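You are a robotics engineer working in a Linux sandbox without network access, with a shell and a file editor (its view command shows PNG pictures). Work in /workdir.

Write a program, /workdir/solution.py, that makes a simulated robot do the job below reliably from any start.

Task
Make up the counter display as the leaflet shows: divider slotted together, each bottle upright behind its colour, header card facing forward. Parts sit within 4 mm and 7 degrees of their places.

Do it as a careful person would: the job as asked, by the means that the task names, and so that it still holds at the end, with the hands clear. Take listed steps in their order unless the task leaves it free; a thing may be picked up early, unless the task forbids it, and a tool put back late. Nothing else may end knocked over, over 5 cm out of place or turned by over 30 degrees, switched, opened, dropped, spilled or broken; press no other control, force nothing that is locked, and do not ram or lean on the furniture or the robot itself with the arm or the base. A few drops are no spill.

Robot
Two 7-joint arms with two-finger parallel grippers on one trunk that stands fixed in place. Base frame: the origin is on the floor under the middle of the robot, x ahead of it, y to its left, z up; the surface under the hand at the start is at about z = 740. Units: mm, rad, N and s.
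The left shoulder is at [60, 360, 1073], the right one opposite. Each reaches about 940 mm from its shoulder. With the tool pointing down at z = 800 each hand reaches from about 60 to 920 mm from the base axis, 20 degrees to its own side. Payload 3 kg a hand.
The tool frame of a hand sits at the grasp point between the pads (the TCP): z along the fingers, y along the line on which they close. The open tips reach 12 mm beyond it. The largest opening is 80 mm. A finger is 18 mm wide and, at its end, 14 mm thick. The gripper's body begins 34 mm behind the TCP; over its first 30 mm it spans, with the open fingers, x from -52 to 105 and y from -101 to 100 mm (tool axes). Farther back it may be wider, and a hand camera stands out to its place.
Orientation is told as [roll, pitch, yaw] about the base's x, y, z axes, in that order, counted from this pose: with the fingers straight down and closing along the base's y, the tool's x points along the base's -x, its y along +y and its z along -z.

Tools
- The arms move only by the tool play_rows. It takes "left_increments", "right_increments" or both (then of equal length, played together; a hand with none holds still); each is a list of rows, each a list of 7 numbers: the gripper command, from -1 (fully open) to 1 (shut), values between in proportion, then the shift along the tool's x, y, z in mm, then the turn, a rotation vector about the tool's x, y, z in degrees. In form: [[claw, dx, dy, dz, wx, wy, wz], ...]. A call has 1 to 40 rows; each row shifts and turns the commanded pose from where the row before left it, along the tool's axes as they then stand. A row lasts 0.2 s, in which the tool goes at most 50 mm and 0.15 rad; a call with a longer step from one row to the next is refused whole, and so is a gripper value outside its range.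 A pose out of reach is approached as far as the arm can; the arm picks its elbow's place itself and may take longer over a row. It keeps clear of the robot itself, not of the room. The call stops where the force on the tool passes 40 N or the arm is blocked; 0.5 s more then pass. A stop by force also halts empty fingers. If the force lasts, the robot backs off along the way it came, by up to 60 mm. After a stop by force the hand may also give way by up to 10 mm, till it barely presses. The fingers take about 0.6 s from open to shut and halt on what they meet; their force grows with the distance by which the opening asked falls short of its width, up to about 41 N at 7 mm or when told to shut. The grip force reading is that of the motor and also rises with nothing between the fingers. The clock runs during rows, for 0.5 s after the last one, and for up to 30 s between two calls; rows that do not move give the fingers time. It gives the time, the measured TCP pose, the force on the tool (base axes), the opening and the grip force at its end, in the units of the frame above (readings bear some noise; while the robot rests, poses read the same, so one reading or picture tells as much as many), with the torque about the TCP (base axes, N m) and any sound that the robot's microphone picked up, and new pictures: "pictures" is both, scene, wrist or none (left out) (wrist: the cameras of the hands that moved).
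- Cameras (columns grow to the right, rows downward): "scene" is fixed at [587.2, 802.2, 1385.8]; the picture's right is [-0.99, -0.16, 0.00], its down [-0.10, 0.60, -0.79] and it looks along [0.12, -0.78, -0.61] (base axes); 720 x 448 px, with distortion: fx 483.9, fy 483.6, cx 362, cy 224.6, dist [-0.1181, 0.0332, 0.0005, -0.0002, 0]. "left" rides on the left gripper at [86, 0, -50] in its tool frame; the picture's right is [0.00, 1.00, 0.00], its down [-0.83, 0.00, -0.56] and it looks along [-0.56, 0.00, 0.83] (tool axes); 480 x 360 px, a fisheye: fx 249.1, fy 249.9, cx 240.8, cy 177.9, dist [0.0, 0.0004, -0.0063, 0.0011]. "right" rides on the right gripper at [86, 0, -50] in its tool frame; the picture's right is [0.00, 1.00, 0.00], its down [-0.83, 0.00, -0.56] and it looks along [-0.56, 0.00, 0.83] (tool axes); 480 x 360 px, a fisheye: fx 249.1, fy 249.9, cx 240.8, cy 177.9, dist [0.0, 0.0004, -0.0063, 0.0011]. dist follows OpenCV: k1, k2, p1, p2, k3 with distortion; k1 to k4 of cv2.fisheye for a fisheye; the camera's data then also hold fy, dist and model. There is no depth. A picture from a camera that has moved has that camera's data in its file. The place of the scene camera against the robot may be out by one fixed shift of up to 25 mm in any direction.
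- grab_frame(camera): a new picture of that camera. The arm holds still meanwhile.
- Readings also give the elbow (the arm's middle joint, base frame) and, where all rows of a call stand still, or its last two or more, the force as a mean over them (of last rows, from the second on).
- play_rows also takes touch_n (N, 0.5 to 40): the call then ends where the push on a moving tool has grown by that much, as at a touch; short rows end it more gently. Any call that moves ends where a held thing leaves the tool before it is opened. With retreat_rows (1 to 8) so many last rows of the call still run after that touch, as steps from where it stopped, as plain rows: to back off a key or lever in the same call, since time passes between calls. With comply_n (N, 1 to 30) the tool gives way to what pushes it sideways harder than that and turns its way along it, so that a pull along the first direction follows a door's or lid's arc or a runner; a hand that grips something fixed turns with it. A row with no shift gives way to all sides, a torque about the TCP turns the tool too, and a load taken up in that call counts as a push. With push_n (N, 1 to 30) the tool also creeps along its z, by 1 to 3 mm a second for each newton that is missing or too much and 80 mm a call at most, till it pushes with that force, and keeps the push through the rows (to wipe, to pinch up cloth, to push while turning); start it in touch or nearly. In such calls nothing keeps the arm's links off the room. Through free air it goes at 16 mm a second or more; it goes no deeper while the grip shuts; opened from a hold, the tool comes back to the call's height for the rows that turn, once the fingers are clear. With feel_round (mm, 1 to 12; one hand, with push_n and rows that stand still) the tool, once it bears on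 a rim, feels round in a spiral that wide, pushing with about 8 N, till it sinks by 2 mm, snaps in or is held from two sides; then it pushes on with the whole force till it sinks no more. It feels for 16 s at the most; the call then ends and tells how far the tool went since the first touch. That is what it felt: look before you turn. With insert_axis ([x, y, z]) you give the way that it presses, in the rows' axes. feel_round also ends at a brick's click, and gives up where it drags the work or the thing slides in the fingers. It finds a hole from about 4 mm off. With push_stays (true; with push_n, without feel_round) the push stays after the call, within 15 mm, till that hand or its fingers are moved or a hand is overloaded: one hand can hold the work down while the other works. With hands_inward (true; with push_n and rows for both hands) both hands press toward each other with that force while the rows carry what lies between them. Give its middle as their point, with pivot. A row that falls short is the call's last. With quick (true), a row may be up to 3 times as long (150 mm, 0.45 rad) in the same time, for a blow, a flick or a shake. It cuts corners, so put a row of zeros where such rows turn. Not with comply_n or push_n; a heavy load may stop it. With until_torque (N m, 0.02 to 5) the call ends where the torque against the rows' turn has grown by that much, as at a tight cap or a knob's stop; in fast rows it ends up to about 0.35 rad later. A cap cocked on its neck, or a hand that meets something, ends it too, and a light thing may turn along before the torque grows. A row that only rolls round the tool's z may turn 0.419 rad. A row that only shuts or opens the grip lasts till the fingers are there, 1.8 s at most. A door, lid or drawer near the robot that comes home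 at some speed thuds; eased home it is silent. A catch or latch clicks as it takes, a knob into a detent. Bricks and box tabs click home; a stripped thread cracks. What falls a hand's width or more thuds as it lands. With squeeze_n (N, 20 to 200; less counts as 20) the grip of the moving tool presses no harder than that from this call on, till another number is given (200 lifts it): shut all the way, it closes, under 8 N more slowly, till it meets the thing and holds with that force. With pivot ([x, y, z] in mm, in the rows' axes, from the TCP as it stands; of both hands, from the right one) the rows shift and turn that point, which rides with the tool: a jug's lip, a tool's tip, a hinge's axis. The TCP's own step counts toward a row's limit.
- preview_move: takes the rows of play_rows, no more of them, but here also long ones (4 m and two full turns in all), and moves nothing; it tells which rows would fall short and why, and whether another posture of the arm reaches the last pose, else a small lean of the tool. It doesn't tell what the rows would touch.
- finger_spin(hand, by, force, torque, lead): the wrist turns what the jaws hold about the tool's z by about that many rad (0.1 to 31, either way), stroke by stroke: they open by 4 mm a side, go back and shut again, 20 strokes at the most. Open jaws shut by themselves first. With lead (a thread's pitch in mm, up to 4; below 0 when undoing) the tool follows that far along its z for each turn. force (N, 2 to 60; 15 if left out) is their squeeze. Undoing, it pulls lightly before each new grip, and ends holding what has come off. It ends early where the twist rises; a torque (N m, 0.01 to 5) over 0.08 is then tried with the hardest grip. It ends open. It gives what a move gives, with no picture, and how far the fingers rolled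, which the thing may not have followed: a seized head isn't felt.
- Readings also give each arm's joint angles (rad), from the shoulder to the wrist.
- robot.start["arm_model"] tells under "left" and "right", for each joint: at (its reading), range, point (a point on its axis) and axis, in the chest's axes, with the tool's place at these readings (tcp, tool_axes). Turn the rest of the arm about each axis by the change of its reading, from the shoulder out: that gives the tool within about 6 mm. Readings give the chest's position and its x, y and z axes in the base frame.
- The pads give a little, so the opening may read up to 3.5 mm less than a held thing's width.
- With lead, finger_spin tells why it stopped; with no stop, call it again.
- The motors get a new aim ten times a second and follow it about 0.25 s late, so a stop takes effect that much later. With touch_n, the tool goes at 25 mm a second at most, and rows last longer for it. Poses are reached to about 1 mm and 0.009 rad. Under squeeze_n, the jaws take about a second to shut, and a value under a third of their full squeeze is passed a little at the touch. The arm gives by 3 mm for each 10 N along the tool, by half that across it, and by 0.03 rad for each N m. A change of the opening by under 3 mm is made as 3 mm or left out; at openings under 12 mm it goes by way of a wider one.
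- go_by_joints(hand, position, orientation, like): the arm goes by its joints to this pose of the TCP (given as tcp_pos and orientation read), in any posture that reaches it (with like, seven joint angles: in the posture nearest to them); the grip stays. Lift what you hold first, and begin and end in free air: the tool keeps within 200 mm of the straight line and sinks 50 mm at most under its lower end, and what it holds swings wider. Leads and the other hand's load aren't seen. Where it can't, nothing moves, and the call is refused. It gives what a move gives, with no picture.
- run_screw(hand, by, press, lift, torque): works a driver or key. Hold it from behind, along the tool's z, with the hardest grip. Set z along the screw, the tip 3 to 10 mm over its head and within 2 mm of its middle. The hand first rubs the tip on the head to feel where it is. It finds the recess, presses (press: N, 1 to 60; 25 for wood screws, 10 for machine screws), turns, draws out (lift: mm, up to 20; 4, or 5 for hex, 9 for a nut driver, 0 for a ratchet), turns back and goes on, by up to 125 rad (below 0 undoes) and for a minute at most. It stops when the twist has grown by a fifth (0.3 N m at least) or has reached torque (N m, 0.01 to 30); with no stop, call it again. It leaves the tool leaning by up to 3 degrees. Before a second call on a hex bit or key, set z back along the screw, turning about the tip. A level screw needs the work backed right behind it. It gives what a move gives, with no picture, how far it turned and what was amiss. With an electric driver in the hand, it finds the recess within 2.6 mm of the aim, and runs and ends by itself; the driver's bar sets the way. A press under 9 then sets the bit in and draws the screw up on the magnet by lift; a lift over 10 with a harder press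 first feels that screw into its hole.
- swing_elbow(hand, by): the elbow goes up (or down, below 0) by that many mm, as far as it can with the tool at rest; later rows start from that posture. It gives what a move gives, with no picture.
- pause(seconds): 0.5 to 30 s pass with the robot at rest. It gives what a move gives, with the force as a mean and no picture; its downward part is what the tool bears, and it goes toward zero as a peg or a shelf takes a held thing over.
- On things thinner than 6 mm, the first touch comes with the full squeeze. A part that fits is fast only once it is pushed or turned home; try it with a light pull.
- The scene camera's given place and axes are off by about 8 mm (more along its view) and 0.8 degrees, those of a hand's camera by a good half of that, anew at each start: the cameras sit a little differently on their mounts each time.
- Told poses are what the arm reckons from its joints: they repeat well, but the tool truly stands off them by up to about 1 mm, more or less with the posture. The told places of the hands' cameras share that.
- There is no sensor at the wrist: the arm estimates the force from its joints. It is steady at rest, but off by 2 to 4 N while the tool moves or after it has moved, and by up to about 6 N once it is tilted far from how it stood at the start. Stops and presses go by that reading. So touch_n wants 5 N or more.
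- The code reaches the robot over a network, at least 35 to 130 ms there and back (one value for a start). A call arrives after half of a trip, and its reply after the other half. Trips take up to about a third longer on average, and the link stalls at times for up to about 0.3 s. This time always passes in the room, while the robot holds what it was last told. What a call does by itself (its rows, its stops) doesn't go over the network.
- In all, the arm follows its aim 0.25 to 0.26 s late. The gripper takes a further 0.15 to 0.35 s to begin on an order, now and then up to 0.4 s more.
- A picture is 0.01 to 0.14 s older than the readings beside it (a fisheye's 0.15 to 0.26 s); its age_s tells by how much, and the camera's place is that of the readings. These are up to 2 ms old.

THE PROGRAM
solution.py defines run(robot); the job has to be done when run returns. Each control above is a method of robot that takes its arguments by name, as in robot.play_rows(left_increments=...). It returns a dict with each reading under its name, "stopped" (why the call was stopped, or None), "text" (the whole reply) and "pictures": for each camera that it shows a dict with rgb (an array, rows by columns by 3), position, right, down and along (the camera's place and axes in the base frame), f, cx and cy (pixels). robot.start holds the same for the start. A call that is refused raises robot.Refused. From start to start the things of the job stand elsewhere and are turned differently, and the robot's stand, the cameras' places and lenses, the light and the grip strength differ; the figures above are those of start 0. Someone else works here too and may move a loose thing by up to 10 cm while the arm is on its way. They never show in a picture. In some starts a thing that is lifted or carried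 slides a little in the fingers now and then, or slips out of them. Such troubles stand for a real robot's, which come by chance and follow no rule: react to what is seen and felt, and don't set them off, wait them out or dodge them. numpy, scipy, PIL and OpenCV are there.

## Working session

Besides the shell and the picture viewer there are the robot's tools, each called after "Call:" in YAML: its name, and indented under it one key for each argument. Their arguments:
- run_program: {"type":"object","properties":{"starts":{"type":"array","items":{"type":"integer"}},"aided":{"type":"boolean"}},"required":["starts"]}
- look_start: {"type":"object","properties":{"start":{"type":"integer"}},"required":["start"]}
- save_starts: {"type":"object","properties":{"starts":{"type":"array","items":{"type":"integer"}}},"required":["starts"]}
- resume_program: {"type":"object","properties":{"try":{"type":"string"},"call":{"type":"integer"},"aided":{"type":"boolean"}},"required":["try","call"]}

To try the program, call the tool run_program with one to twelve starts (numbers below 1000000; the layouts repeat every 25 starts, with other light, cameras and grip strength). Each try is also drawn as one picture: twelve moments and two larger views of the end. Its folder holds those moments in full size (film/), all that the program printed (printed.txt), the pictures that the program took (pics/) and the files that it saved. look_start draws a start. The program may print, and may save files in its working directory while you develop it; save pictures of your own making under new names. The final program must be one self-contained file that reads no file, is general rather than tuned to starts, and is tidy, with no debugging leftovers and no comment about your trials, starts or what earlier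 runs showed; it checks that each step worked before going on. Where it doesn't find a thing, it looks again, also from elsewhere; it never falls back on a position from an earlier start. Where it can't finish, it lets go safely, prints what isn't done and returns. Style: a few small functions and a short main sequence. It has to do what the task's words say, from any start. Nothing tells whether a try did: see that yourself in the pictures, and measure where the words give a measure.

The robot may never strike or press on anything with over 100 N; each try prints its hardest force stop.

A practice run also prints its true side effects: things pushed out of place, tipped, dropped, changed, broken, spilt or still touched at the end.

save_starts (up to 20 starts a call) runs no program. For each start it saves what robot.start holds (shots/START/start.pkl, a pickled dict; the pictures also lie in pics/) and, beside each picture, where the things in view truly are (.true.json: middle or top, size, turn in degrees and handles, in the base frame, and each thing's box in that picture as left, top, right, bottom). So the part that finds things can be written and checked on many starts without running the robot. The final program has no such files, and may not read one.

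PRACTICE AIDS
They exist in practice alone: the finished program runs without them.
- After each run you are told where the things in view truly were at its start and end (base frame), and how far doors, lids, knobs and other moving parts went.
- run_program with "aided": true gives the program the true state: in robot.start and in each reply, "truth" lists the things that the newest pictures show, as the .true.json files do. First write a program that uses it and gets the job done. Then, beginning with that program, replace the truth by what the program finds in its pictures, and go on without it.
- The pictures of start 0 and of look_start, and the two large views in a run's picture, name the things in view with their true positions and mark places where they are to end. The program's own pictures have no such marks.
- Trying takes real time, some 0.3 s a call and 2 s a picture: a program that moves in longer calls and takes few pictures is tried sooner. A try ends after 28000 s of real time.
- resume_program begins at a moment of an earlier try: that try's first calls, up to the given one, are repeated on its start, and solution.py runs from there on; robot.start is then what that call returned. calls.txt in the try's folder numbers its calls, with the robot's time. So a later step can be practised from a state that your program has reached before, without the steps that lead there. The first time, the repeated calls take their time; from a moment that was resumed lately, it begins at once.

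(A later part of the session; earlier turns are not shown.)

```bash
cd /workdir && cat src/p7_job.py
```

```text
# ---------------------------------------------------------------- handling

def close_on(arm, hand, thickness, onward=()):
    """Comes down along the fingers onto this pose and grips something that thick, which may yield along an onward way.

    A strip is squeezed lightly across its width.
    """
    start, gap = arm.aim, 40 * (1 - arm.claw)
    arm.go(hand @ pose(z=(inverse(hand) @ start)[2, 3]), step=15)
    if arm.move(hand, step=10, touch_n=8):
        arm.open(0, squeeze_n=20 if thickness > 50 else 200)
        arm.move(*onward, step=8, touch_n=20)
        if max(thickness - 4, 1) < arm.gap < thickness + 1.5:
            return
        arm.open(gap)
    arm.go(arm.aim @ inverse(hand) @ start, step=15)
    raise Setback('a grip missed')


def let_go(arm, gap, clearance):
    arm.open(gap)
    arm.load = None
    arm.go(arm.aim @ pose(z=clearance), step=12)


def set_down(arm, scene, near, keep_from):
    """Puts the load on the free spot nearest to one place and well away from others. Gives its pose there."""
    place = free_place(arm, scene, near, keep_from)
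    log('set down', numbers(arm.holding(place)))  #D
    reach(arm, scene, pose(z=40 if arm.load in CARDS.values() else 26) @ arm.holding(place))
    arm.move(pose(z=-6) @ arm.holding(place), step=4, touch_n=5)
    let_go(arm, arm.gap + 21, 45)
    return place


# ---------------------------------------------------------------- the box and the stand

def grip_holder(arm, scene, holder, grip, thickness):
    """Grips what is at this pose in the frame of the box or the stand, after a last look from just above it."""
    arm.open(thickness + 19)
    confirm(arm, scene, holder, holder.place @ grip @ pose(z=35))
    close_on(arm, holder.place @ grip, thickness)


def slide(arm, scene, holder, goal, grip, thickness):
    """Slides the box or the stand over the table."""
    confirm(arm, scene, holder, over(arm, holder.place, 945, heading(grip)))
    grip_holder(arm, scene, holder, grip, thickness)
    arm.move(*(between(holder.place, goal)[1:] @ grip), step=5 if holder.parts else 14)
    place = arm.pose @ inverse(grip)
    holder.place, holder.shifted = pose(*place[:2, 3], TABLE, yaw=heading(place)), True
    let_go(arm, thickness + 19, 35)
    confirm(arm, scene, holder, over(arm, holder.place, 945, heading(grip)))


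def place_box(left, right, scene):
    """Slides the box to where both arms can work in it, after taking bottles out of its way."""
    stand = scene.stand
    on_stand = [(STAND, pose()), (HEADER, HEADER_ASIDE), *((CARDS[name], local) for name, local in stand.parts.items())]
    bases = stand.home, stand.place, plan_stand(stand, left)
    stand_things = [(shape, base @ local) for shape, local in on_stand for base in bases]
    for cleared in range(4):
        obstacles = np.r_[cloud(scene.loose() + stand_things), scene.fixtures]
        remaining, place, mover = plan_box(scene, left, right, obstacles)
        if remaining < 6 or cleared == 3 or right.load:
            break
        bottle = min(scene.bottles, key=lambda each: apart(each.place, place))
        move_bottle(right, scene, bottle, bottle.place, keep_from=[place])
    if mover:
        arm, grip = mover
        slide(arm, scene, scene.box, place, grip, 3)
    scene.box.settled = scene.box.place


def keep_box_in_reach(left, right, scene):
    if len(scene.box.parts) < len(CARDS) and apart(scene.box.place, scene.box.settled) > 15:
        place_box(left, right, scene)


def tip_out(arm, scene):
    """Lifts the box by an end wall, tips what lies in it out onto open table, and puts the box back."""
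    box, hands = scene.box, scene.box.place @ np.array(TIPPING_GRIPS)
    tries = [sum(apart(hand, tried) < 12 for tried in scene.tried_grips) for hand in hands]
    grip = TIPPING_GRIPS[(trouble(arm, hands, scene.surroundings(box), 130) + 3 * np.array(tries)).argmin()]
    scene.tried_grips.append(box.place @ grip)
    grip_holder(arm, scene, box, grip, 3)
    arm.load, arm.in_hand = BOX, inverse(grip)
    spot = open_spot(arm, scene)[0]
    level, tipped = tipping_way(arm, scene, spot)
    try:
        arm.travel(level)
        arm.go(tipped, tipped, tipped, level)
    finally:
        if arm.load:
            arm.travel(pose(z=15) @ box.place @ grip)
            arm.move(pose(z=-6) @ box.place @ grip, step=3, touch_n=5)
            let_go(arm, 22, 35)
    arm.last_held = spot
    scene.drops.append(spot)


def pull_stand(arm, scene):
    """Draws the stand toward the arm, if the header is out of reach."""
    goal = plan_stand(scene.stand, arm)
    if apart(goal, scene.stand.place) > 10:
        slide(arm, scene, scene.stand, goal, pose(0, SLOTS[0], 48), 3)


def stand_back(arm, scene):
    """Slides the stand back to where it stood, once all the cards are in the box."""
    stand = scene.stand
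    if stand.shifted and 'header' in scene.box.parts and apart(stand.place, stand.home) > 25:
        way = between(stand.place, stand.home)
        _, grip = sliding_grip([arm], stand, way, scene.surroundings(stand)) or (arm, RIB_GRIPS[0])
        slide(arm, scene, stand, stand.home, grip, stand.thickness)


# ---------------------------------------------------------------- the cards

def take_card(arm, scene, name):
    stand, shape = scene.stand, CARDS[name]
    grip_holder(arm, scene, stand, stand.parts[name] @ GRIPS[shape], 3)
    x, _, z, _, pitch, _ = numbers(inverse(arm.pose) @ stand.place @ stand.parts[name])
    arm.load, arm.in_hand = shape, pose(x, 0, z, pitch=pitch)


def header_aside(arm, scene):
    """Slides the header along its slot, out of the way of the hand that takes the strips."""
    stand = scene.stand
    if not is_in_slot(arm, scene, 'header'):
        raise Setback('the header is not in its slot')
    take_card(arm, scene, 'header')
    lifted, aside = pose(0, SLOTS[4], 15), HEADER_ASIDE @ pose(z=1, roll=-1)
    way = lifted @ pose(stand.parts['header'][0, 3]), lifted @ pose(-80), aside
    arm.move(*(arm.holding(stand.place @ local) for local in way), step=8)
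    released, expected = arm.pose @ arm.in_hand, stand.place
    let_go(arm, 22, 35)
    stand.parts['header'] = HEADER_ASIDE @ pose(roll=-2)
    search(arm, scene, stand)
    if apart(stand.place, expected) > 5:
        stand.parts['header'], stand.shifted = inverse(stand.place) @ released, True
        raise Setback('the stand moved along with the header')


def pinch_flat(arm, scene, name, place, hand):
    """Takes a strip that lies flat by its long edges, with a light grip at about this hand pose."""
    strip, planned = measure_flat(arm, scene, name, place), inverse(laid_flat(place)) @ hand
    grip = min(planned, pose(yaw=180) @ planned, key=lambda each: abs(heading(inverse(hand) @ strip.place @ each)))
    arm.open(76)
    confirm(arm, scene, strip, strip.place @ grip @ pose(z=70))
    arm.go(strip.place @ grip @ pose(z=8), step=15)
    arm.move(strip.place @ grip @ pose(z=-5), step=1, touch_n=5)
    arm.go(arm.aim @ pose(z=0.5))
    if arm.pose[2, 3] < TABLE + 15:
        arm.open(0, squeeze_n=20)
    if not 54 < arm.gap < 60:
        let_go(arm, 76, 60)
        raise Setback('a grip missed')
    arm.load, arm.in_hand = CARDS[name], inverse(grip) @ FLAT @ pose(yaw=heading(grip))


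def take_loose(arm, scene, shape, gap, way, hold, thickness):
    """Takes a card that leans, lies on something or juts out over the table's edge."""
    arm.open(gap)
    arm.travel(way[0] @ pose(z=50))
    scene.tried_grips.append(way[0])
    log('loose grip', numbers(hold), numbers(way[0]), thickness, gap)  #D
    close_on(arm, way[0], thickness, way[1:])
    arm.load, arm.in_hand = shape, inverse(hold)
    arm.move(pose(z=40) @ arm.aim, step=8, touch_n=10)


def drag(arm, way, gap):
    """Presses the fingertips, this far apart, on a lying card and drags it along."""
    arm.open(gap)
    arm.travel(pose(z=20) @ way[0])
    arm.move(pose(z=-8) @ way[0], step=2, touch_n=5)
    arm.move(*(at_height(hand, arm.aim[2, 3]) for hand in way[1:]), step=8, push_n=8)
    arm.last_held = arm.aim = arm.pose


def lay_flat(arm, scene):
    """Stands the held strip on open table and tips it over."""
    hanging = apply(arm.in_hand, arm.load.points)
    height = max(-hanging[:, 2].min(), 12)
    hand = open_spot(arm, scene)[0] @ pose(-hanging[:, 0].mean(), -height / 2, height)
    reach(arm, scene, pose(z=25) @ hand)
    arm.move(pose(z=-10) @ hand, step=4, touch_n=5)
    let_go(arm, arm.gap + 20, 2)
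    arm.go(arm.aim @ pose(y=20 + height / 5), arm.aim @ pose(y=30 + height / 5, z=50), step=8)


def turn_upright(arm, scene):
    """Has the other hand take the flat strip by its end and turn it upright, and takes it back from above."""
    helper, shape = arm.other, arm.load
    end = pose(shape.half_length - 4, 0, 12, pitch=90) @ pose(yaw=180)
    meeting = pose(520, 60 * arm.outward, 1010, yaw=-90 * arm.outward)
    reach(arm, scene, meeting)
    hand, in_hand = arm.pose @ arm.in_hand @ end, inverse(GRIPS[shape] @ pose(z=12))
    helper.open(24)
    helper.go(hand @ pose(z=200), hand @ pose(z=45))
    try:
        close_on(helper, hand, 3)
        helper.load, helper.in_hand = shape, inverse(end)
        let_go(arm, 80, 130)
        helper.go(helper.holding(meeting @ in_hand), step=20)
        arm.open(22)
        close_on(arm, meeting, 3)
        arm.load, arm.in_hand = shape, in_hand
    finally:
        let_go(helper, 24, 45)
        helper.go(helper.aim @ pose(z=180))
        helper.park()


def is_held_deep(arm, view):
    """Whether the held strip's top edge, which passes close by the camera, shows at full width against the pads."""
    pixels = view.project(apply(arm.pose, grid([-10], np.arange(-13, 13.1, 0.2), [-9, -5, -1]))).reshape(-1, 3, 2)
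    red = uniform_filter1d(sample(view.smooth, pixels)[..., 0] * (sample(view.warmth, pixels) > 0.2), 3, axis=0)
    darkest, brightest = (extreme(red, 25, axis=0, mode='constant') for extreme in (minimum_filter1d, maximum_filter1d))
    pads = np.percentile(sample(view.smooth, pixels)[..., 0], 20, axis=0)
    return (darkest > np.maximum(1.5 * pads, 0.85 * brightest)).any()


def finds_corner(arm, view):
    """Measures the held card by its lower corner against the table. Tells whether that is about where it should be."""
    along, across = np.arange(-9, 9, 0.1), np.arange(-5, 5.1, 0.1)
    points = apply(arm.pose @ arm.in_hand, grid(along - arm.load.half_length, across, [0]))
    warmth = sample(view.warmth, view.project(points).reshape(len(along), -1, 2))
    ridge = warmth.max(1)
    rise = ridge[20:] - ridge[:-20]
    if ridge[0] > -0.1 or rise.max() < 0.35:
        log('no corner', ridge[0], rise.max())  #D
        return False
    inside = warmth[rise.argmax() + 20]
    x, y = along[rise.argmax() + 10], across[inside > (inside.max() + ridge[0]) / 2].mean()
    log('corner', x, y, rise.max(), ridge[0])  #D
    arm.in_hand = arm.in_hand @ pose(x, y)
    return True


def side_view(arm, scene, eye):
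    """The held card as the other hand's camera shows it from this pose."""
    arm.other.open(80)
    arm.other.swing(eye)
    view = arm.other.look()
    arm.other.park()
    view.blockers += [(hand_in_view(arm.gap), arm.pose), *scene.things()]
    return view


def seen_from_side(arm, view):
    """How the held card sits between the fingers."""
    shape = arm.load
    face = grid(np.arange(3 - shape.half_length, shape.half_length - 2, 4), [0], np.arange(3, 56, 4))

    def rated(guess, spans):
        place, quality = fit(view, shape, search_edges(view, shape, guess, spans), (X, Z, PITCH))
        return place, quality + view.share('orange', apply(place, face))

    slid = grid([4, -10, -24], np.arange(-12, 91, 6) * -np.sign(GRIPS[shape][0, 3]))
    place, score = best(rated(arm.pose @ pose(z=z, pitch=pitch) @ inverse(GRIPS[shape]), {X: 24, Z: 10, PITCH: 4})
                        for z, pitch in slid)
    usual, usual_score = rated(arm.pose @ arm.in_hand, {X: 8, Z: 4, PITCH: 2})
    log('from side', numbers(inverse(arm.pose) @ place @ GRIPS[shape])[[0, 2, 4]], score, 'near', numbers(inverse(arm.pose) @ usual @ GRIPS[shape])[[0, 2, 4]], usual_score)  #D
    return inverse(arm.pose) @ (usual if usual_score > score - (0.08 if score > 1.2 else 0.4) else place)


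def shift_grip(arm, place, *hands):
    """Lets the card stand at this pose between barely open fingers, moves them through these poses and grips again."""
    arm.open(8)
    if not arm.move(*hands, step=6):
        arm.move(hands[-1], step=6)
    arm.open(0)
    arm.in_hand = inverse(arm.pose) @ place


def roll_level(arm, place):
    """Sets a card that has slid on its lowest corner and rolls it level about that, turning it between the fingers.

    Tells whether it then stands at this pose on the table.
    """
    tilt, gripped = np.degrees(np.arctan2(arm.in_hand[0, 2], arm.in_hand[2, 2])), inverse(arm.in_hand)[:3, 3]
    corner = pose(np.sign(tilt) * arm.load.half_length)
    tilted = (place @ corner @ pose(angle / 4, pitch=angle) @ inverse(corner) for angle in np.linspace(tilt, 0, 9))
    way = [pose(*apply(card, gripped), yaw=heading(place)) for card in tilted]
    arm.go(at_height(way[0], arm.aim[2, 3]), step=25)
    if arm.move(pose(z=35) @ way[0], step=5, touch_n=9):
        arm.move(*way, step=5, touch_n=16)
    return apart(arm.pose, way[-1]) < 9 and not arm.move(pose(z=-12) @ way[-1], step=2, touch_n=9)


def grip_afresh(arm, scene):
    """Looks at the held card from the side. If it has slid, stands it between barely open fingers and grips it anew.

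    Tells whether that was needed.
    """
    (place, eye), grip = open_spot(arm, scene), GRIPS[arm.load]
    for count in range(8):
        reach(arm, scene, at_height(place @ grip, TABLE + 240))
        arm.in_hand = seen_from_side(arm, side_view(arm, scene, eye))
        x, _, z, _, pitch, _ = numbers(arm.in_hand @ grip)
        if abs(x) < 7 and -3.5 < z < 2 and abs(pitch) < 2.5:
            arm.in_hand = pose(x) @ inverse(grip)
            return count > 0
        if roll_level(arm, place):
            shift_grip(arm, place, place @ grip)
    raise Unfinished("a card doesn't stay straight between the fingers")


def quarter_turns(arm, scene):
    """Sees which way up the held header hangs. Gives the number of quarter turns by which it is off, and their sign."""
    place, eye = open_spot(arm, scene)
    reach(arm, scene, at_height(place @ GRIPS[HEADER], TABLE + 260))
    middles = np.array([arm.in_hand @ pose(z=85, pitch=turn) for turn in (0, 90, 180, 270)])
    scores = CardSearch([side_view(arm, scene, eye)], HEADER).scores(arm.pose @ middles, 9)
    arm.in_hand = middles[scores.argmax()] @ pose(z=-85)
    quarters = round(np.degrees(np.arctan2(arm.in_hand[0, 2], arm.in_hand[2, 2])) / 90)
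    log('quarters', quarters, scores)  #D
    return abs(quarters), np.sign(quarters)


def turn_header(arm, scene):
    """Turns the held header top up: stood on the table, it is gripped anew by a corner for each quarter turn."""
    quarters, side = quarter_turns(arm, scene)
< truncated lines 326-454 >
...   stand_free(arm)
                return let_go(arm, 16, 35)
            del box.parts[name]
            arm.rise(arm.aim[2, 3] + 65, step=4)
        is_wary = grip_afresh(arm, scene) or looks_right
    raise Unfinished(f"the {name} doesn't go in")


def draw_out(arm, scene, name):
    """Stands the held card straight, so that it doesn't bind, and lifts it out. The stand has to stay behind."""
    stand, lift = scene.stand, pose(z=25)
    x, y, z, _, pitch, _ = numbers(stand.parts.pop(name))
    straight = arm.holding(stand.place @ pose(x, y, z, pitch=pitch))
    arm.go(straight, lift @ straight, step=8)
    view = arm.look()
    stayed, came = (measure(arm, scene, stand, view, place)[1] for place in (stand.place, lift @ stand.place))
    log('drawn', stayed, came)  #D
    if came > max(stayed, 0.55):
        arm.move(straight, step=4, touch_n=7)
        let_go(arm, 22, 35)
        raise Setback(f'the {name} is stuck in the stand')


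def make_room(arm, scene, card):
    """Slides the stand or the box away from the points of a fallen card. Tells whether either could give way."""
    choices = [(arm, scene.stand)] + [(arm.other, scene.box)] * (len(scene.box.parts) < len(CARDS))
    for mover, holder in sorted(choices, key=lambda choice: -hemming(choice[1], choice[1].place, card)):
        if retreat := plan_retreat(mover, scene, holder, card):
            slide(mover, scene, holder, *retreat, holder.thickness)
            return True
    return False


def free_card(arm, scene, shape, place):
    """Gives a fallen card room, or drags it toward the table's edge. Tells whether either could be done."""
    gap = 50 if shape is HEADER and lies_flat(shape, place) else 10
    way = drag_way(arm, scene, shape, place, gap)
    if (way is None or shape is not HEADER) and make_room(arm, scene, apply(place, shape.filling(12))):
        return True
    if way is not None:
        drag(arm, way, gap)
    return way is not None


def pick_up(arm, scene, name):
    """Takes up a dropped card. A strip is first laid flat.

    A card that offers no grip is tipped out of the box, given room or dragged.
    """
    shape = CARDS[name]
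    for _ in range(10):
        place, score = find_fallen(arm, scene, shape)
        is_flat, grip = lies_flat(shape, place), loose_grip(arm, scene, shape, place)
        if (score < 0.9 or not grip) and has_fallen_in(arm, scene):
            tip_out(arm, scene)
        elif score < 0.3:
            raise Setback(f'the {name} was dropped and is not in sight')
        elif shape is not HEADER and is_flat and (hand := pinch_grip(arm, scene, shape, place)) is not None:
            return pinch_flat(arm, scene, name, place, hand)
        elif grip:
            take_loose(arm, scene, shape, *grip)
            if shape is HEADER:
                return turn_header(arm, scene)
            lay_flat(arm, scene)
        elif not free_card(arm, scene, shape, place):
            break
    raise Unfinished(f"the {name} was dropped and can't be picked up")


def fetch_card(arm, scene, name):
    """Takes a card from the stand, or from where it has fallen."""
    stand = scene.stand
    at_slot = stand.place @ stand.parts.get(name, scene.slots[name]) @ GRIPS[CARDS[name]]
    if name in stand.parts:
        arm.last_held = at_slot
    if apart(arm.last_held, at_slot) < 120 and is_in_slot(arm, scene, name):
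        take_card(arm, scene, name)
        draw_out(arm, scene, name)
    else:
        pick_up(arm, scene, name)


def check_card(arm, scene, name):
    box = scene.box
    turn = 45 if arm.twist(box.place @ box.parts[name]) < 0 else -45
    spot = inverse(box.parts[name]) @ pose(yaw=heading(box.parts[name]))
    if not find_card(arm, scene, box, name, box.parts[name], spot, turn, {X: 3, Y: 5, YAW: 2}):
        raise Setback(f"the {name} isn't in its place")


def renew_long_strip(arm, scene):
    """Sees that the long strip stands after the first short one was dropped or put back, and else puts it in anew."""
    box, fixtures = scene.box, scene.fixtures
    if 'long strip' in box.parts:
        return check_card(arm, scene, 'long strip')
    if arm.load:
        lay_flat(arm, scene)
        scene.fixtures = np.r_[fixtures, apply(at_height(arm.last_held, TABLE), ring(60, 3))]
    scene.drops.append(arm.last_held)
    arm.last_held = box.place
    persist(put_card, arm, scene, 'long strip')
    arm.last_held, scene.fixtures = scene.drops[0], fixtures


def put_card(arm, scene, name):
    """Lowers a card into the box and checks that it stands in its place."""
    is_first_short = CARDS[name] is SHORT and set(scene.box.parts) <= {'long strip'}
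    if is_first_short and name not in scene.stand.parts and not (arm.load and scene.box.parts):
        renew_long_strip(arm, scene)
    if name in scene.stand.parts:
        keep_box_in_reach(arm, arm.other, scene)
    if not arm.load and name not in scene.box.parts:
        fetch_card(arm, scene, name)
    if arm.load and arm.in_hand[2, 2] < 0.5:
        (turn_header if name == 'header' else turn_upright)(arm, scene)
    if arm.load:
        keep_box_in_reach(arm, arm.other, scene)
        insert_card(arm, scene, name)
    check_card(arm, scene, name)


# ---------------------------------------------------------------- the bottles

def grip_bottle(arm, scene, bottle):
    """Grips a loose bottle. One that stands gets a last look from just above it."""
    find_bottle(arm, scene, bottle)
    hand, drawback = bottle_grip(arm, bottle.place, scene.obstacles(but=bottle), scene.tried_grips)
    log('bottle grip', numbers(hand), drawback)  #D
    if drawback > 16:
        raise Setback(f'a {bottle.colour} bottle is out of reach or leaves the hand no room')
    seen = pose(*bottle.place[:3, 3], yaw=heading(hand)) if is_upright(bottle.place) else bottle.place
    thickness = 28.8 if (inverse(seen) @ hand)[2, 3] > 80 else 40
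    arm.open(thickness + 19.2)
    arm.travel(hand @ pose(z=45))
    if is_upright(seen):
        measure_bottle(arm, scene, bottle)
        if apart(bottle.place, seen) > 8 or not is_upright(bottle.place):
            raise Setback('a bottle is not where it was')
    else:
        scene.tried_grips.append(hand)
    close_on(arm, pose(*(bottle.place - seen)[:3, 3]) @ hand, thickness)
    arm.load, arm.in_hand = BOTTLE, inverse(hand) @ seen
    scene.bottles.remove(bottle)
    scene.handled.add(bottle.colour)


def put_aside(arm, scene, bottle, near, keep_from):
    bottle.place = set_down(arm, scene, near, keep_from)
    scene.bottles.append(bottle)


def awkwardness(arm, scene, bottle):
    return np.inf if arm.load else bottle_grip(arm, bottle.place, scene.obstacles(but=bottle))[1]


def move_bottle(arm, scene, bottle, near, keep_from):
    """Moves a loose bottle to a free spot, with the other hand if that has a much better grip on it."""
    if awkwardness(arm.other, scene, bottle) + 4 < awkwardness(arm, scene, bottle):
        arm = arm.other
    grip_bottle(arm, scene, bottle)
    put_aside(arm, scene, bottle, near, keep_from)


def stand_up(arm, scene, bottle):
    """Stands up a bottle that lies, after moving the neighbours that leave the hand no room."""
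    find_bottle(min(arm, arm.other, key=lambda each: each.strain(facing(each, bottle.place))), scene, bottle)
    for other in sorted(scene.bottles, key=lambda each: apart(each.middle(), bottle.middle()))[1:5]:
        if min(awkwardness(each, scene, bottle) for each in (arm, arm.other)) < 3:
            break
        if is_upright(other.place) and apart(other.middle(), bottle.middle()) < 170:
            move_bottle(arm, scene, other, other.place, keep_from=[bottle.middle(), scene.box.place])
    for _ in range(3):
        if not is_upright(bottle.place):
            move_bottle(arm, scene, bottle, bottle.middle(), keep_from=[scene.box.place])


def nearest_bottle(scene, colour):
    """The distance from the box of the nearest loose bottle of this colour, and that bottle."""
    return min(((apart(each.place, scene.box.place), each) for each in scene.bottles if each.colour == colour),
               key=lambda pair: pair[0], default=(np.inf, None))


def take_bottle(arm, scene, colour):
    """Takes a loose bottle of this colour so that it hangs straight below the hand. Fallen ones are stood up."""
    for bottle in [each for each in scene.bottles if not is_upright(each.place)]:
        stand_up(arm, scene, bottle)
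    _, bottle = nearest_bottle(scene, colour)
    if bottle is None:
        raise Setback(f'no {colour} bottle is in sight')
    if awkwardness(arm, scene, bottle) > 12:
        move_bottle(arm, scene, bottle, bottle.place, keep_from=[scene.box.place])
    for _ in range(4):
        grip_bottle(arm, scene, bottle)
        if is_upright(arm.in_hand):
            return
        put_aside(arm, scene, bottle, bottle.middle(), keep_from=[scene.box.place])
    raise Setback(f"a {colour} bottle can't be gripped from above")


def hangs_straight(arm, view):
    """Measures how the held bottle sits between the fingers. Tells whether it still hangs straight, by its cap."""
    if arm.gap < 20:
        arm.in_hand = inverse(NOZZLE_GRIP)
        return False
    place, quality = fit(view, BOTTLE, search_edges(view, BOTTLE, arm.pose @ arm.in_hand, {X: 3, Y: 2}), (X, Y))
    if quality < 0.43:
        guesses = (search_edges(view, BOTTLE, arm.pose @ pose(pitch=pitch) @ arm.in_hand, {X: 5, Y: 3, Z: 10})
                   for pitch in range(-16, 17, 4))
        tilted, _ = best(fit(view, BOTTLE, guess, (X, Y, Z, ROLL, PITCH)) for guess in guesses)
        log('bottle free', numbers(inverse(place) @ tilted))  #D
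        if abs(numbers(inverse(place) @ tilted)[PITCH]) > 7:
            place = tilted
    arm.in_hand = inverse(arm.pose) @ place
    log('bottle_in_hand', numbers(arm.in_hand), quality)  #D
    return is_upright(arm.in_hand)


def lower_bottle(arm, place):
    """Lowers the held bottle, a little to each side if it lands on a divider. Tells whether it reached the floor."""
    for x, y in ((0, 0), (2.5, 0), (-2.5, 0), (0, 2.5), (0, -2.5)):
        above, low, below = (arm.holding(place @ pose(x, y, z)) for z in (63, 4, -5))
        arm.rise(above[2, 3], step=5)
        if arm.move(above, low, step=5, touch_n=7):
            arm.move(below, step=2, touch_n=5)
        log('seated', numbers(inverse(place) @ arm.pose @ arm.in_hand))  #D
        if not 40 < height_over(arm, place) < 62:
            break
    return height_over(arm, place) < 12


def insert_bottle(arm, scene, cell):
    """Lowers the held bottle into its cell. If it has slid or is blocked, it is stood down to be gripped afresh."""
    box = scene.box
    local = easiest(arm, scene, BOTTLE, cell_places(*cell))
    views = (confirm(arm, scene, box, arm.holding(box.place @ local @ pose(z=z))) for z in (130, 70))
    arm.rise(TABLE + GRIPS[BOTTLE][2, 3] + 15)
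    if hangs_straight(arm, arm.look()) and all(hangs_straight(arm, view) for view in views):
        box.parts[cell] = local
        if lower_bottle(arm, box.place @ local):
            return let_go(arm, 40, 45)
        del box.parts[cell]
        arm.rise(TABLE + 235, step=10)
    put_aside(arm, scene, Bottle(scene.labels[cell[1]], None), arm.pose, keep_from=[box.place])
    raise Setback("a bottle doesn't go in")


def put_bottle(arm, scene, cell):
    """Stands a bottle of the label's colour in this cell, unless one has dropped into it, and checks it."""
    box, colour = scene.box, scene.labels[cell[1]]
    keep_box_in_reach(arm.other, arm, scene)
    if not arm.load and cell not in box.parts:
        if any(map(scene.missing, COLOURS)):
            find_bottles(arm, scene)
        if scene.missing(colour) and is_filled(arm, scene, cell):
            return
        take_bottle(arm, scene, colour)
    if arm.load:
        insert_bottle(arm, scene, cell)
    if not is_filled(arm, scene, cell):
        raise Setback("a bottle isn't in its cell")


def fill_row(arm, scene, row):
    """Fills a row, each time with the bottle that has the shortest way."""
    find_bottles(arm, scene)
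    while cells := [(row, column) for column in range(len(COLUMNS)) if (row, column) not in scene.box.parts]:
        persist(put_bottle, arm, scene, min(cells, key=lambda cell: nearest_bottle(scene, scene.labels[cell[1]])[0]))


def bottles_back(arm, scene):
    """Looks after the bottle that isn't needed: stands it up if it has fallen, and puts it back if it was moved."""
    if arm.load or not scene.homes:
        return
    find_bottles(arm, scene)
    for bottle in [each for each in scene.bottles if each.colour in scene.homes]:
        if not is_upright(bottle.place):
            stand_up(arm, scene, bottle)
        if bottle.colour in scene.handled and apart(bottle.place, scene.homes[bottle.colour]) > 25:
            move_bottle(arm, scene, bottle, scene.homes[bottle.colour], keep_from=[])


# ---------------------------------------------------------------- the job

def persist(step, *arguments):
    """Does a step, anew after each setback."""
    for _ in range(10):
        try:
            return step(*arguments)
        except Setback as setback:
            reason = setback
            log('SETBACK', setback)  #D
    raise Unfinished(reason)


def make_up_display(left, right, scene):
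    persist(survey, left, right, scene)
    persist(place_box, left, right, scene)
    persist(pull_stand, left, scene)
    scene.labels = persist(read_labels, (left, right), scene)
    log(scene.labels)  #D
    persist(header_aside, left, scene)
    for name in ('long strip', 'short strip 1', 'short strip 2', 'short strip 3'):
        persist(put_card, left, scene, name)
    for row in range(len(ROWS)):
        fill_row(right, scene, row)
    persist(put_card, left, scene, 'header')


def clear_away(arm, scene):
    if arm.load:
        set_down(arm, scene, arm.pose, keep_from=[scene.box.place])
    arm.park()


def attempt(robot, step, *arguments):
    """Does a step, and says what kept it from its end."""
    try:
        step(*arguments)
    except (Unfinished, Setback, robot.Refused) as reason:
        print(f'Stopped: {reason}.')
        log('STOPPED', reason)  #D


def report(scene):
    cards = [f'the {name}' for name in CARDS if name not in scene.box.parts]
    bottles = len(ROWS) * len(COLUMNS) - sum(part not in CARDS for part in scene.box.parts)
    left_out = cards + [f'{bottles} of the bottles'] * (bottles > 0)
    print(f'Not in the display: {", ".join(left_out)}.' if left_out else 'The display is made up.')


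def run(robot):
    left, right, scene = Arm(robot, 'left'), Arm(robot, 'right'), Scene()
    left.other, right.other = right, left
    attempt(robot, make_up_display, left, right, scene)
    for arm in sorted((left, right), key=lambda arm: arm.load is None):
        attempt(robot, clear_away, arm, scene)
    attempt(robot, persist, stand_back, left, scene)
    attempt(robot, persist, bottles_back, right, scene)
    for arm in (left, right):
        attempt(robot, arm.park)
    report(scene)
```

```bash
cd /workdir && sed -n 320,460p src/p7_job.py
```

```text
    return abs(quarters), np.sign(quarters)


def turn_header(arm, scene):
    """Turns the held header top up: stood on the table, it is gripped anew by a corner for each quarter turn."""
    quarters, side = quarter_turns(arm, scene)
    hands = [pose(75 * side, 0, 160, pitch=45 * side), pose(-75 * side, 0, 160, pitch=-45 * side), GRIPS[HEADER]]
    place = open_spot(arm, scene, hands, range(-160, 180, 30))[0]
    for count in range(quarters, -1, -1):
        width, height = (170, 177) if count % 2 else (177, 170)
        standing = place @ pose(z=height / 2, pitch=90 * side * count) @ pose(z=-85)
        if count == quarters:
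            reach(arm, scene, pose(z=95) @ arm.holding(standing))
        arm.go(*(pose(z=z) @ arm.holding(standing) for z in (95, 20)), step=20)
        arm.move(pose(z=-15) @ arm.holding(standing), step=3, touch_n=7)
        corner = place @ pose(side * (width / 2 - 15), 0, height - 15)
        grips = (corner, corner @ pose(pitch=45 * side)) if count else (place @ GRIPS[HEADER],)
        shift_grip(arm, standing, pose(*arm.aim[:3, 3], yaw=heading(place)), *grips)
        arm.go(pose(z=95 if count else 10) @ arm.aim, step=20)


def lookout(arm, place):
    """A hand pose near the held card's place from which the camera sees both the card and the whole box beside it."""
    beside = -np.copysign(75, arm.mount[0, 3])
    offsets = {LONG: [(-55, beside, 196)], SHORT: [(-55, 0, 126)],
               HEADER: [(0, 40, 125), (-60, 40, 125), (-60, 0, 125)]}
    return arm.within_reach(min((arm.holding(place @ pose(*offset)) for offset in offsets[arm.load]), key=arm.strain))


def way_in(shape, slot):
    """A card's way into the box as (x, y, z, pitch) of its leading lower corner, counted from where that ends.

    That corner dips in first and finds its wall. A short strip straddles the long one, which stands at the x given
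    as slot, and rocks it upright onto the midline before it slides into its notch. The header finds the box's
    raised back.
    """
    if shape is LONG:
        return [(-5, 0, 54, 4), (-5, 0, 39, 4), (5.5, 0, 39, 4), (5.5, 0, 39, 0), (4.5, 0, 33, 0), (4, 0, 3, 0)]
    if shape is SHORT:
        return [(slot, 9, 61, 4), (slot, 9, 50, 4), (-2.5, 9, 48, 4), (-2.5, 9, 43, 4), (3.5, 9, 43, 4),
                (3.5, 9, 43, 0), (2.5, 9, 32, 0), (2, 9, 30.3, 2.3), (3, 9, 33.7, -2.3), (2.5, 9, 32, 0),
                (2.5, 0, 32, 0), (2.5, 0, 3, 0)]
    return [(-4.5, -2.5, 64, 2), (-4.5, -2.5, 49, 2), (-4.5, 3.5, 49, 2), (-4.5, 3, 42, 2), (3.5, 2.5, 42, 2),
            (3, 2.5, 42, 0), (1.5, 1, 35, 0), (1, 0.5, 3, 0)]


def find_notch(arm, scene, view, local):
    """How far the long strip's notch lies off, as x and y of the short strip at this pose in the box."""
    expected, blockers = scene.box.place @ PLACES['long strip'], scene.things(but='long strip') + arm.carried()
    place, quality = fit(view, LONG, search_edges(view, LONG, expected, {Y: 4.5}, blockers), ON_TABLE, blockers)
    log('long', numbers(inverse(expected) @ place), quality)  #D
    if quality < 0.4 and len(scene.box.parts) == 1:
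        del scene.box.parts['long strip']
        raise Setback("the long strip doesn't stand")
    offset = inverse(scene.box.place @ local) @ place @ inverse(PLACES['long strip']) @ local
    return offset[:2, 3].clip((-5, -1.5), (5, 1.5))


def height_over(arm, place):
    return (inverse(place) @ arm.pose @ arm.in_hand)[2, 3]


def work_home(arm, place, above_floor):
    """Lowers a card that is well inside the box to the floor. Where it jams, it is eased off and moved to and fro."""
    for _ in range(4):
        if arm.is_at(above_floor) or arm.move(above_floor, step=5, touch_n=7):
            arm.move(pose(z=-9) @ above_floor, step=1.5, touch_n=5)
        log('seated', numbers(inverse(place) @ arm.pose @ arm.in_hand))  #D
        if height_over(arm, place) < 2.5:
            break
        eased = at_height(above_floor, arm.pose[2, 3] + 1.5)
        wiggle = (0, 0), (2.5, 0), (-2.5, 0), (0, 0), (0, 1.5), (0, -1.5), (0, 0)
        arm.go(*(eased @ pose(x, y) for x, y in wiggle), step=1)


def lower_card(arm, place, slot):
    """Lowers the held card into the box, with a halt at each bend of its way. Tells whether it came down to the floor.

    A short strip leads with the corner that tilts the long one least, goes on to rock that upright if it binds,
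    and leaves it upright if it has to come out again.
    """
    end = -1 if slot > 0.5 else np.sign(GRIPS[arm.load][0, 3])
    corner = pose(end * arm.load.half_length)
    way = [arm.holding(place @ corner @ pose(end * x, y, z, pitch=end * pitch) @ inverse(corner))
           for x, y, z, pitch in way_in(arm.load, end * slot)]
    arm.go(at_height(way[0], arm.aim[2, 3]), step=15)
    if arm.move(pose(z=10) @ way[0], step=15, touch_n=7):
        arm.move(*np.repeat(way, 3, 0)[2:-2], step=5, touch_n=11 if arm.load is HEADER else 7)
    log('entered', numbers(inverse(place) @ arm.pose @ arm.in_hand))  #D
    if arm.load is SHORT and 30 < height_over(arm, place) < 42:
        for hand in way[-5:]:
            arm.move(hand, step=5, touch_n=7)
    if height_over(arm, place) < 40:
        work_home(arm, place, way[-1])
    elif arm.load is SHORT and height_over(arm, place) < 53 and not is_upright(inverse(way[-1]) @ arm.pose):
        arm.go(way[1], step=2)
    return height_over(arm, place) < 4


def across_strip(arm):
    """How the brightness changes across the long strip's top between the fingers, in steps of 0.1 mm."""
    view, offsets = arm.look(), np.arange(-80, 81) / 10
    pixels = view.project(apply(arm.pose @ arm.in_hand, grid(np.arange(-24, 40, 2), offsets, [58])))
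    return np.gradient(sample(view.smooth, pixels.reshape(-1, len(offsets), 2)).mean((0, 2)))


def stand_free(arm):
    """Lets the long strip come to rest between barely open fingers, until it is seen to stay upright."""
    upright = across_strip(arm)
    for _ in range(4):
        arm.open(0)
        arm.open(4)
        arm.robot.pause(seconds=2)
        arm.open(8)
        shifts = [np.correlate(across_strip(arm), upright, 'same').argmax() - len(upright) // 2 for _ in range(3)]
        log('tilt', shifts)  #D
        if np.abs(shifts).max() < 12 and np.ptp(shifts) < 6:
            return


def insert_card(arm, scene, name):
    """Lowers the held card into its place. If it has slid or is blocked, it is gripped afresh for another try."""
    box, shape, is_wary = scene.box, CARDS[name], True
    local = easiest(arm, scene, shape, card_places(name))
    for aside in (0, 0, 0, 1, -1, 0, 1, -1):
        view = confirm(arm, scene, box, lookout(arm, box.place @ local))
        has_corner = shape is not LONG and finds_corner(arm, view)
        looks_right = has_corner if shape is HEADER else is_held_deep(arm, view)
        log('looks right', looks_right)  #D
        if looks_right or not is_wary:
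            slot, notch = find_notch(arm, scene, view, local) if shape is SHORT else (0, aside * (shape is HEADER))
            box.parts[name] = local
            if lower_card(arm, box.place @ local @ pose(aside, notch), slot):
                if shape is LONG:
                    stand_free(arm)
                return let_go(arm, 16, 35)
            del box.parts[name]
            arm.rise(arm.aim[2, 3] + 65, step=4)
        is_wary = grip_afresh(arm, scene) or looks_right
    raise Unfinished(f"the {name} doesn't go in")
```

Call:
resume_program:
  try: "073_start285"
  call: 350

```text
start 285: the program ran to its end; ended at 1875 s after 783 calls; force stops 0; side effects: none; picture: runs/074_start285/film.png
truly, at the start (base frame, mm): counter box middle [651.0, 32.0, 771.0], turned -119.0 degrees; long divider strip middle [771.0, 247.0, 777.0], turned -112.0 degrees; short divider strip middle [618.0, 309.0, 777.0], turned -112.0 degrees; short divider strip middle [669.0, 288.0, 777.0], turned -112.0 degrees; short divider strip middle [720.0, 268.0, 777.0], turned -112.0 degrees; header card middle [821.0, 228.0, 833.0], turned -112.0 degrees; blue display bottle middle [678.0, -131.0, 797.0], turned -83.0 degrees; white display bottle middle [582.0, -272.0, 797.0], turned -104.0 degrees; pink display bottle middle [550.0, -392.0, 797.0], turned -108.0 degrees; orange display bottle middle [601.0, -204.0, 797.0], turned -75.0 degrees; blue display bottle middle [655.0, -401.0, 797.0], turned -72.0 degrees; white display bottle middle [877.0, -82.0, 797.0], turned -87.0 degrees; orange display bottle middle [837.0, -189.0, 797.0], turned -130.0 degrees; pink display bottle middle [743.0, -256.0, 797.0], turned -99.0 degrees; purple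 display bottle middle [675.0, -282.0, 797.0], turned -67.0 degrees; strip stand middle [720.0, 268.0, 752.0], turned -112.0 degrees
truly, at the end (base frame, mm): counter box middle [639.0, 25.0, 771.0], turned -117.0 degrees; long divider strip middle [636.0, 26.0, 773.0], turned -117.0 degrees; short divider strip middle [636.0, 26.0, 773.0], turned -27.0 degrees; short divider strip middle [657.0, 66.0, 773.0], turned -28.0 degrees; short divider strip middle [616.0, -14.0, 773.0], turned -27.0 degrees; header card middle [679.0, 4.0, 829.0], turned -117.0 degrees; blue display bottle middle [626.0, -45.0, 801.0], turned -176.0 degrees; white display bottle middle [627.0, 57.0, 801.0], turned 174.0 degrees; pink display bottle middle [649.0, 97.0, 801.0], turned -86.0 degrees; orange display bottle middle [646.0, -4.0, 801.0], turned -163.0 degrees; blue display bottle middle [585.0, -23.0, 801.0], turned -140.0 degrees; white display bottle middle [667.0, 35.0, 801.0], turned -172.0 degrees; orange display bottle middle [607.0, 16.0, 801.0], turned 145.0 degrees; pink display bottle middle [688.0, 75.0, 801.0], turned -179.0 degrees; purple display bottle middle [675.0, -282.0, 797.0], turned -67.0 degrees
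The display is made up.
```

View /workdir/runs/074_start285/film.png

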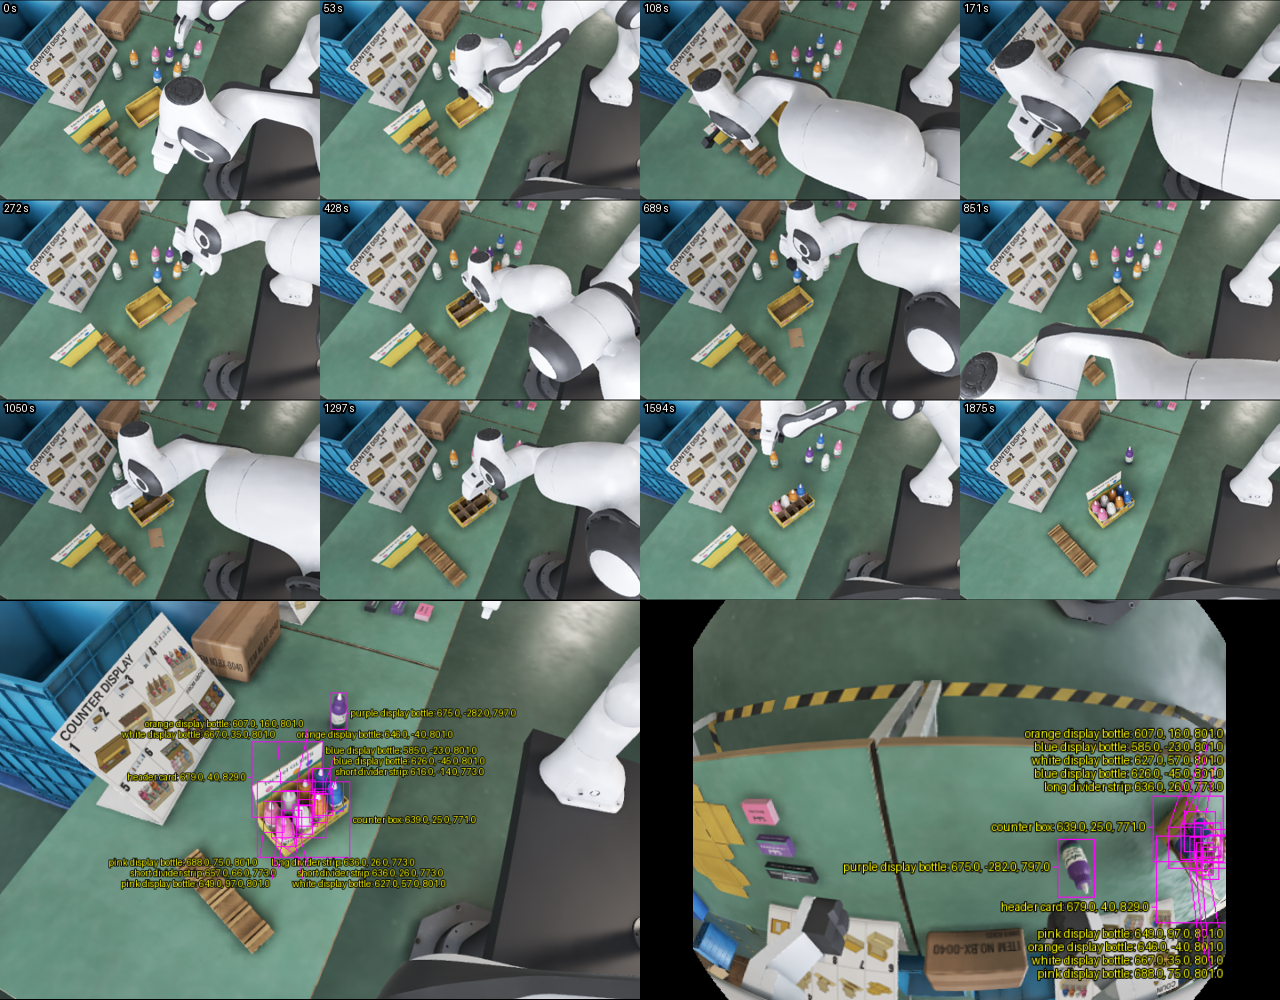

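```bash
cd /workdir && W=170 ./lg 074 | head -120
```

```text
0 edge 471.00 619.44
352 confirm box [644.0 24.8 -117.9] moved [6.7 -1.3 0.4] 0.95
352 corner -2.20 -0.35 1.13 -0.60
352 looks right True
352 long [-0.1 0.1 0.0 0.0 0.0 -0.0] 0.27
352 SETBACK the long strip doesn't stand
374 fallen [656.4 23.0 742.1 -85.1 1.2 61.9] 0.73
398 fallen [656.5 23.8 744.2 93.4 3.0 61.1] 0.77
414 fallen [655.8 25.3 746.9 101.3 2.2 60.9] 0.84
438 fallen [651.4 15.9 742.5 -86.6 -1.8 61.9] 0.77
443 confirm box [643.9 24.6 -117.9] moved [0.2 -0.0 -0.0] 0.95
443 brown floor 0.72
449 confirm box [644.6 24.6 -118.0] moved [-0.3 0.7 -0.1] 0.89
452 tipping [0.00 0.00 105.4 0.00 0.00 0.00 0.00 102.6 0.00 0.00 0.00 0.00 99.6 0.00 0.00 0.00 0.00 96.3 0.00 0.00]
477 fallen [653.3 532.1 740.0 86.5 0.1 11.6] 1.02
501 fallen [653.5 532.1 740.6 89.9 0.2 11.7] 1.28
506 confirm box [643.6 25.3 -118.1] moved [-0.2 -1.2 -0.1] 0.97
506 brown floor 0.00
506 pinch [0.0 0.0 0.0 0.0 0.0 0.0]
511 confirm long strip [653.0 532.3 11.7] moved [-0.4 0.3 0.0] 0.59
511 sides (0.78 0.93)
517 confirm long strip [653.4 532.2 -168.2] moved [-0.3 0.1 0.1] 0.96
542 confirm box [643.9 25.2 -118.2] moved [-0.0 0.3 -0.1] 0.97
542 looks right False
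548 from side [2.0 -13.1 0.1] 1.95 near [2.0 -13.1 0.1] 1.95
560 from side [0.1 0.1 0.3] 1.90 near [0.0 0.1 0.1] 1.87
563 confirm box [644.4 25.1 -118.0] moved [-0.2 0.5 0.2] 0.98
563 looks right True
566 entered [4.5 0.6 2.4 -0.1 -0.2 0.1]
567 seated [4.5 1.0 -0.4 -0.1 -0.2 0.1]
578 tilt (7 7 7)
586 confirm box [642.0 22.6 -117.8] moved [3.4 -0.9 0.2] 0.93
586 find_card long strip [-0.6 -2.2 4.0 0.0 0.0 -0.8] 0.48
602 fallen [565.4 146.1 741.2 -89.3 0.7 122.9] 1.12
626 fallen [565.3 146.3 741.1 -89.8 -0.4 -57.4] 1.33
626 pinch [0.00 19.3 0.00 21.8]
631 confirm short strip 1 [565.2 147.0 -57.2] moved [-0.6 0.3 0.2] 0.79
631 sides (0.87 0.94)
637 confirm short strip 1 [565.0 146.9 122.7] moved [0.2 0.3 -0.1] 0.90
662 confirm box [641.7 22.6 -117.8] moved [0.1 -0.3 0.0] 0.95
662 corner -0.50 -0.65 1.10 -0.60
662 looks right False
668 from side [2.2 -11.5 -0.2] 1.89 near [2.3 -11.5 -0.2] 1.90
680 from side [0.1 0.9 -0.1] 1.85 near [0.2 1.1 -0.3] 1.84
683 confirm box [641.7 22.4 -117.8] moved [0.2 0.1 -0.0] 0.95
683 corner -3.00 -0.55 1.15 -0.58
683 looks right True
683 long [-0.4 0.8 0.0 0.0 0.0 -0.1] 0.57
687 entered [-3.4 -0.0 2.3 -0.1 0.1 0.1]
688 seated [-2.5 -0.7 -0.5 -0.1 0.1 0.1]
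696 confirm box [640.1 23.5 -117.4] moved [-0.2 -2.0 0.4] 0.96
696 find_card short strip 1 [1.0 -3.1 4.0 0.0 0.0 89.7] 0.60
701 confirm stand [668.1 290.1 -111.5] moved [-0.8 -2.8 0.1] 0.97
701 find_card short strip 2 [-0.3 -56.3 8.0 -2.4 0.0 -0.0] 0.72
707 confirm stand [668.2 289.0 -111.5] moved [1.0 0.4 -0.0] 0.96
713 drawn 0.95 0.18
716 confirm box [640.1 23.3 -117.3] moved [0.1 0.1 0.1] 0.94
716 corner -1.70 -0.55 1.14 -0.58
716 looks right True
716 long [-0.3 0.6 0.0 0.0 0.0 -0.3] 0.72
720 entered [-2.8 -0.6 3.6 0.0 0.4 0.2]
721 seated [-1.7 -0.8 0.3 0.0 0.1 0.2]
729 confirm box [639.5 24.6 -116.8] moved [-0.9 -1.2 0.5] 0.97
729 find_card short strip 2 [-45.1 -3.3 4.0 0.0 0.0 90.0] 0.62
734 confirm stand [666.0 290.4 -111.2] moved [-0.5 -2.6 0.4] 0.97
734 find_card short strip 3 [0.1 -1.3 8.0 -2.1 0.0 0.0] 0.69
740 confirm stand [666.0 290.2 -111.2] moved [0.2 0.2 -0.1] 0.96
746 drawn 0.95 0.29
749 confirm box [639.4 24.9 -116.8] moved [-0.2 -0.2 0.0] 0.94
749 corner -1.40 -0.55 1.18 -0.61
749 looks right True
749 long [0.3 1.6 0.0 0.0 0.0 1.0] 0.56
753 entered [-2.9 -0.5 3.2 -0.1 -0.1 -0.1]
754 seated [-2.2 -0.5 -0.4 -0.1 -0.1 -0.1]
762 confirm box [637.4 24.9 -117.3] moved [0.8 -1.8 -0.5] 0.97
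762 find_card short strip 3 [46.4 -3.2 4.0 0.0 0.0 89.8] 0.44
767 confirm box [637.3 24.6 -117.3] moved [0.4 0.0 0.0] 0.96
767 find_card short strip 3 [46.1 -2.6 4.0 0.0 0.0 90.0] 0.41
772 confirm box [637.4 24.8 -117.4] moved [-0.3 -0.0 -0.1] 0.98
772 find_card short strip 3 [46.6 -3.6 4.0 0.0 0.0 90.0] 0.53
792   seen blue [680.0 -135.0]  1.61
792   seen orange [835.0 -190.0]  1.60
792   seen pink [740.0 -255.0]  1.60
792   seen orange [605.0 -205.0]  1.60
792   seen white [585.0 -275.0]  1.59
792   seen purple [675.0 -280.0]  1.55
792   seen pink [550.0 -390.0]  1.52
792   seen blue [655.0 -400.0]  1.51
792   seen white [870.0 -85.0]  1.41
792   seen white [945.0 120.0] 260 1.10
792   seen white [955.0 420.0] 80 1.07
792   seen white [955.0 -670.0] 100 1.06
792   seen white [735.0 450.0] 280 1.03
792   seen white [455.0 325.0] 80 1.01
797   bottle blue [678.2 -131.4] 0.80 0.77
797 bottle grip [678.2 -131.4 833.5 0.0 0.0 20.3] 0.00
800   bottle blue [678.3 -131.3] 0.76 0.83
806 bottle_in_hand [-0.2 -0.2 -93.5 -0.0 0.0 -0.0] 0.72
809 confirm box [639.0 23.5 -117.3] moved [0.4 2.1 0.1] 0.97
809 bottle_in_hand [0.1 1.3 -93.5 -0.0 0.0 -0.0] 0.64
812 confirm box [639.3 23.8 -117.3] moved [-0.4 0.1 0.1] 0.97
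812 bottle_in_hand [-0.5 0.9 -93.5 -0.0 0.0 -0.0] 0.61
814 seated [0.2 0.1 0.0 0.1 -0.1 -0.1]
819 confirm box [639.3 23.9 -117.3] moved [-0.1 -0.1 -0.0] 0.97
819   bottle blue [626.2 -44.8] 0.75 0.75
824   bottle orange [601.5 -204.8] 0.86 0.83
824 bottle grip [601.5 -204.8 833.5 0.0 0.0 16.0] 0.00
827   bottle orange [601.5 -204.6] 0.83 0.83
833 bottle_in_hand [-0.0 -0.9 -93.5 -0.0 0.0 0.0] 0.72
836 confirm box [638.8 23.7 -117.3] moved [0.5 -0.3 -0.0] 0.97
836 bottle_in_hand [-0.1 0.2 -93.5 -0.0 0.0 0.0] 0.68
839 confirm box [639.2 23.5 -117.3] moved [-0.1 0.4 0.0] 0.97
839 bottle_in_hand [0.2 0.4 -93.5 -0.0 0.0 0.0] 0.63
841 seated [0.1 0.3 0.2 0.1 0.0 0.1]
846 confirm box [639.3 23.7 -117.3] moved [-0.2 0.0 -0.0] 0.97
846   bottle orange [646.1 -5.0] 0.79 0.76
851   bottle white [876.5 -83.2] 0.77 1.00
851 bottle grip [876.5 -83.2 836.4 0.0 30.0 -161.3] 2.30
856   bottle white [877.7 -82.8] 0.74 1.00
859 set down [800.0 -125.0 836.4 0.0 30.0 -162.4]
```

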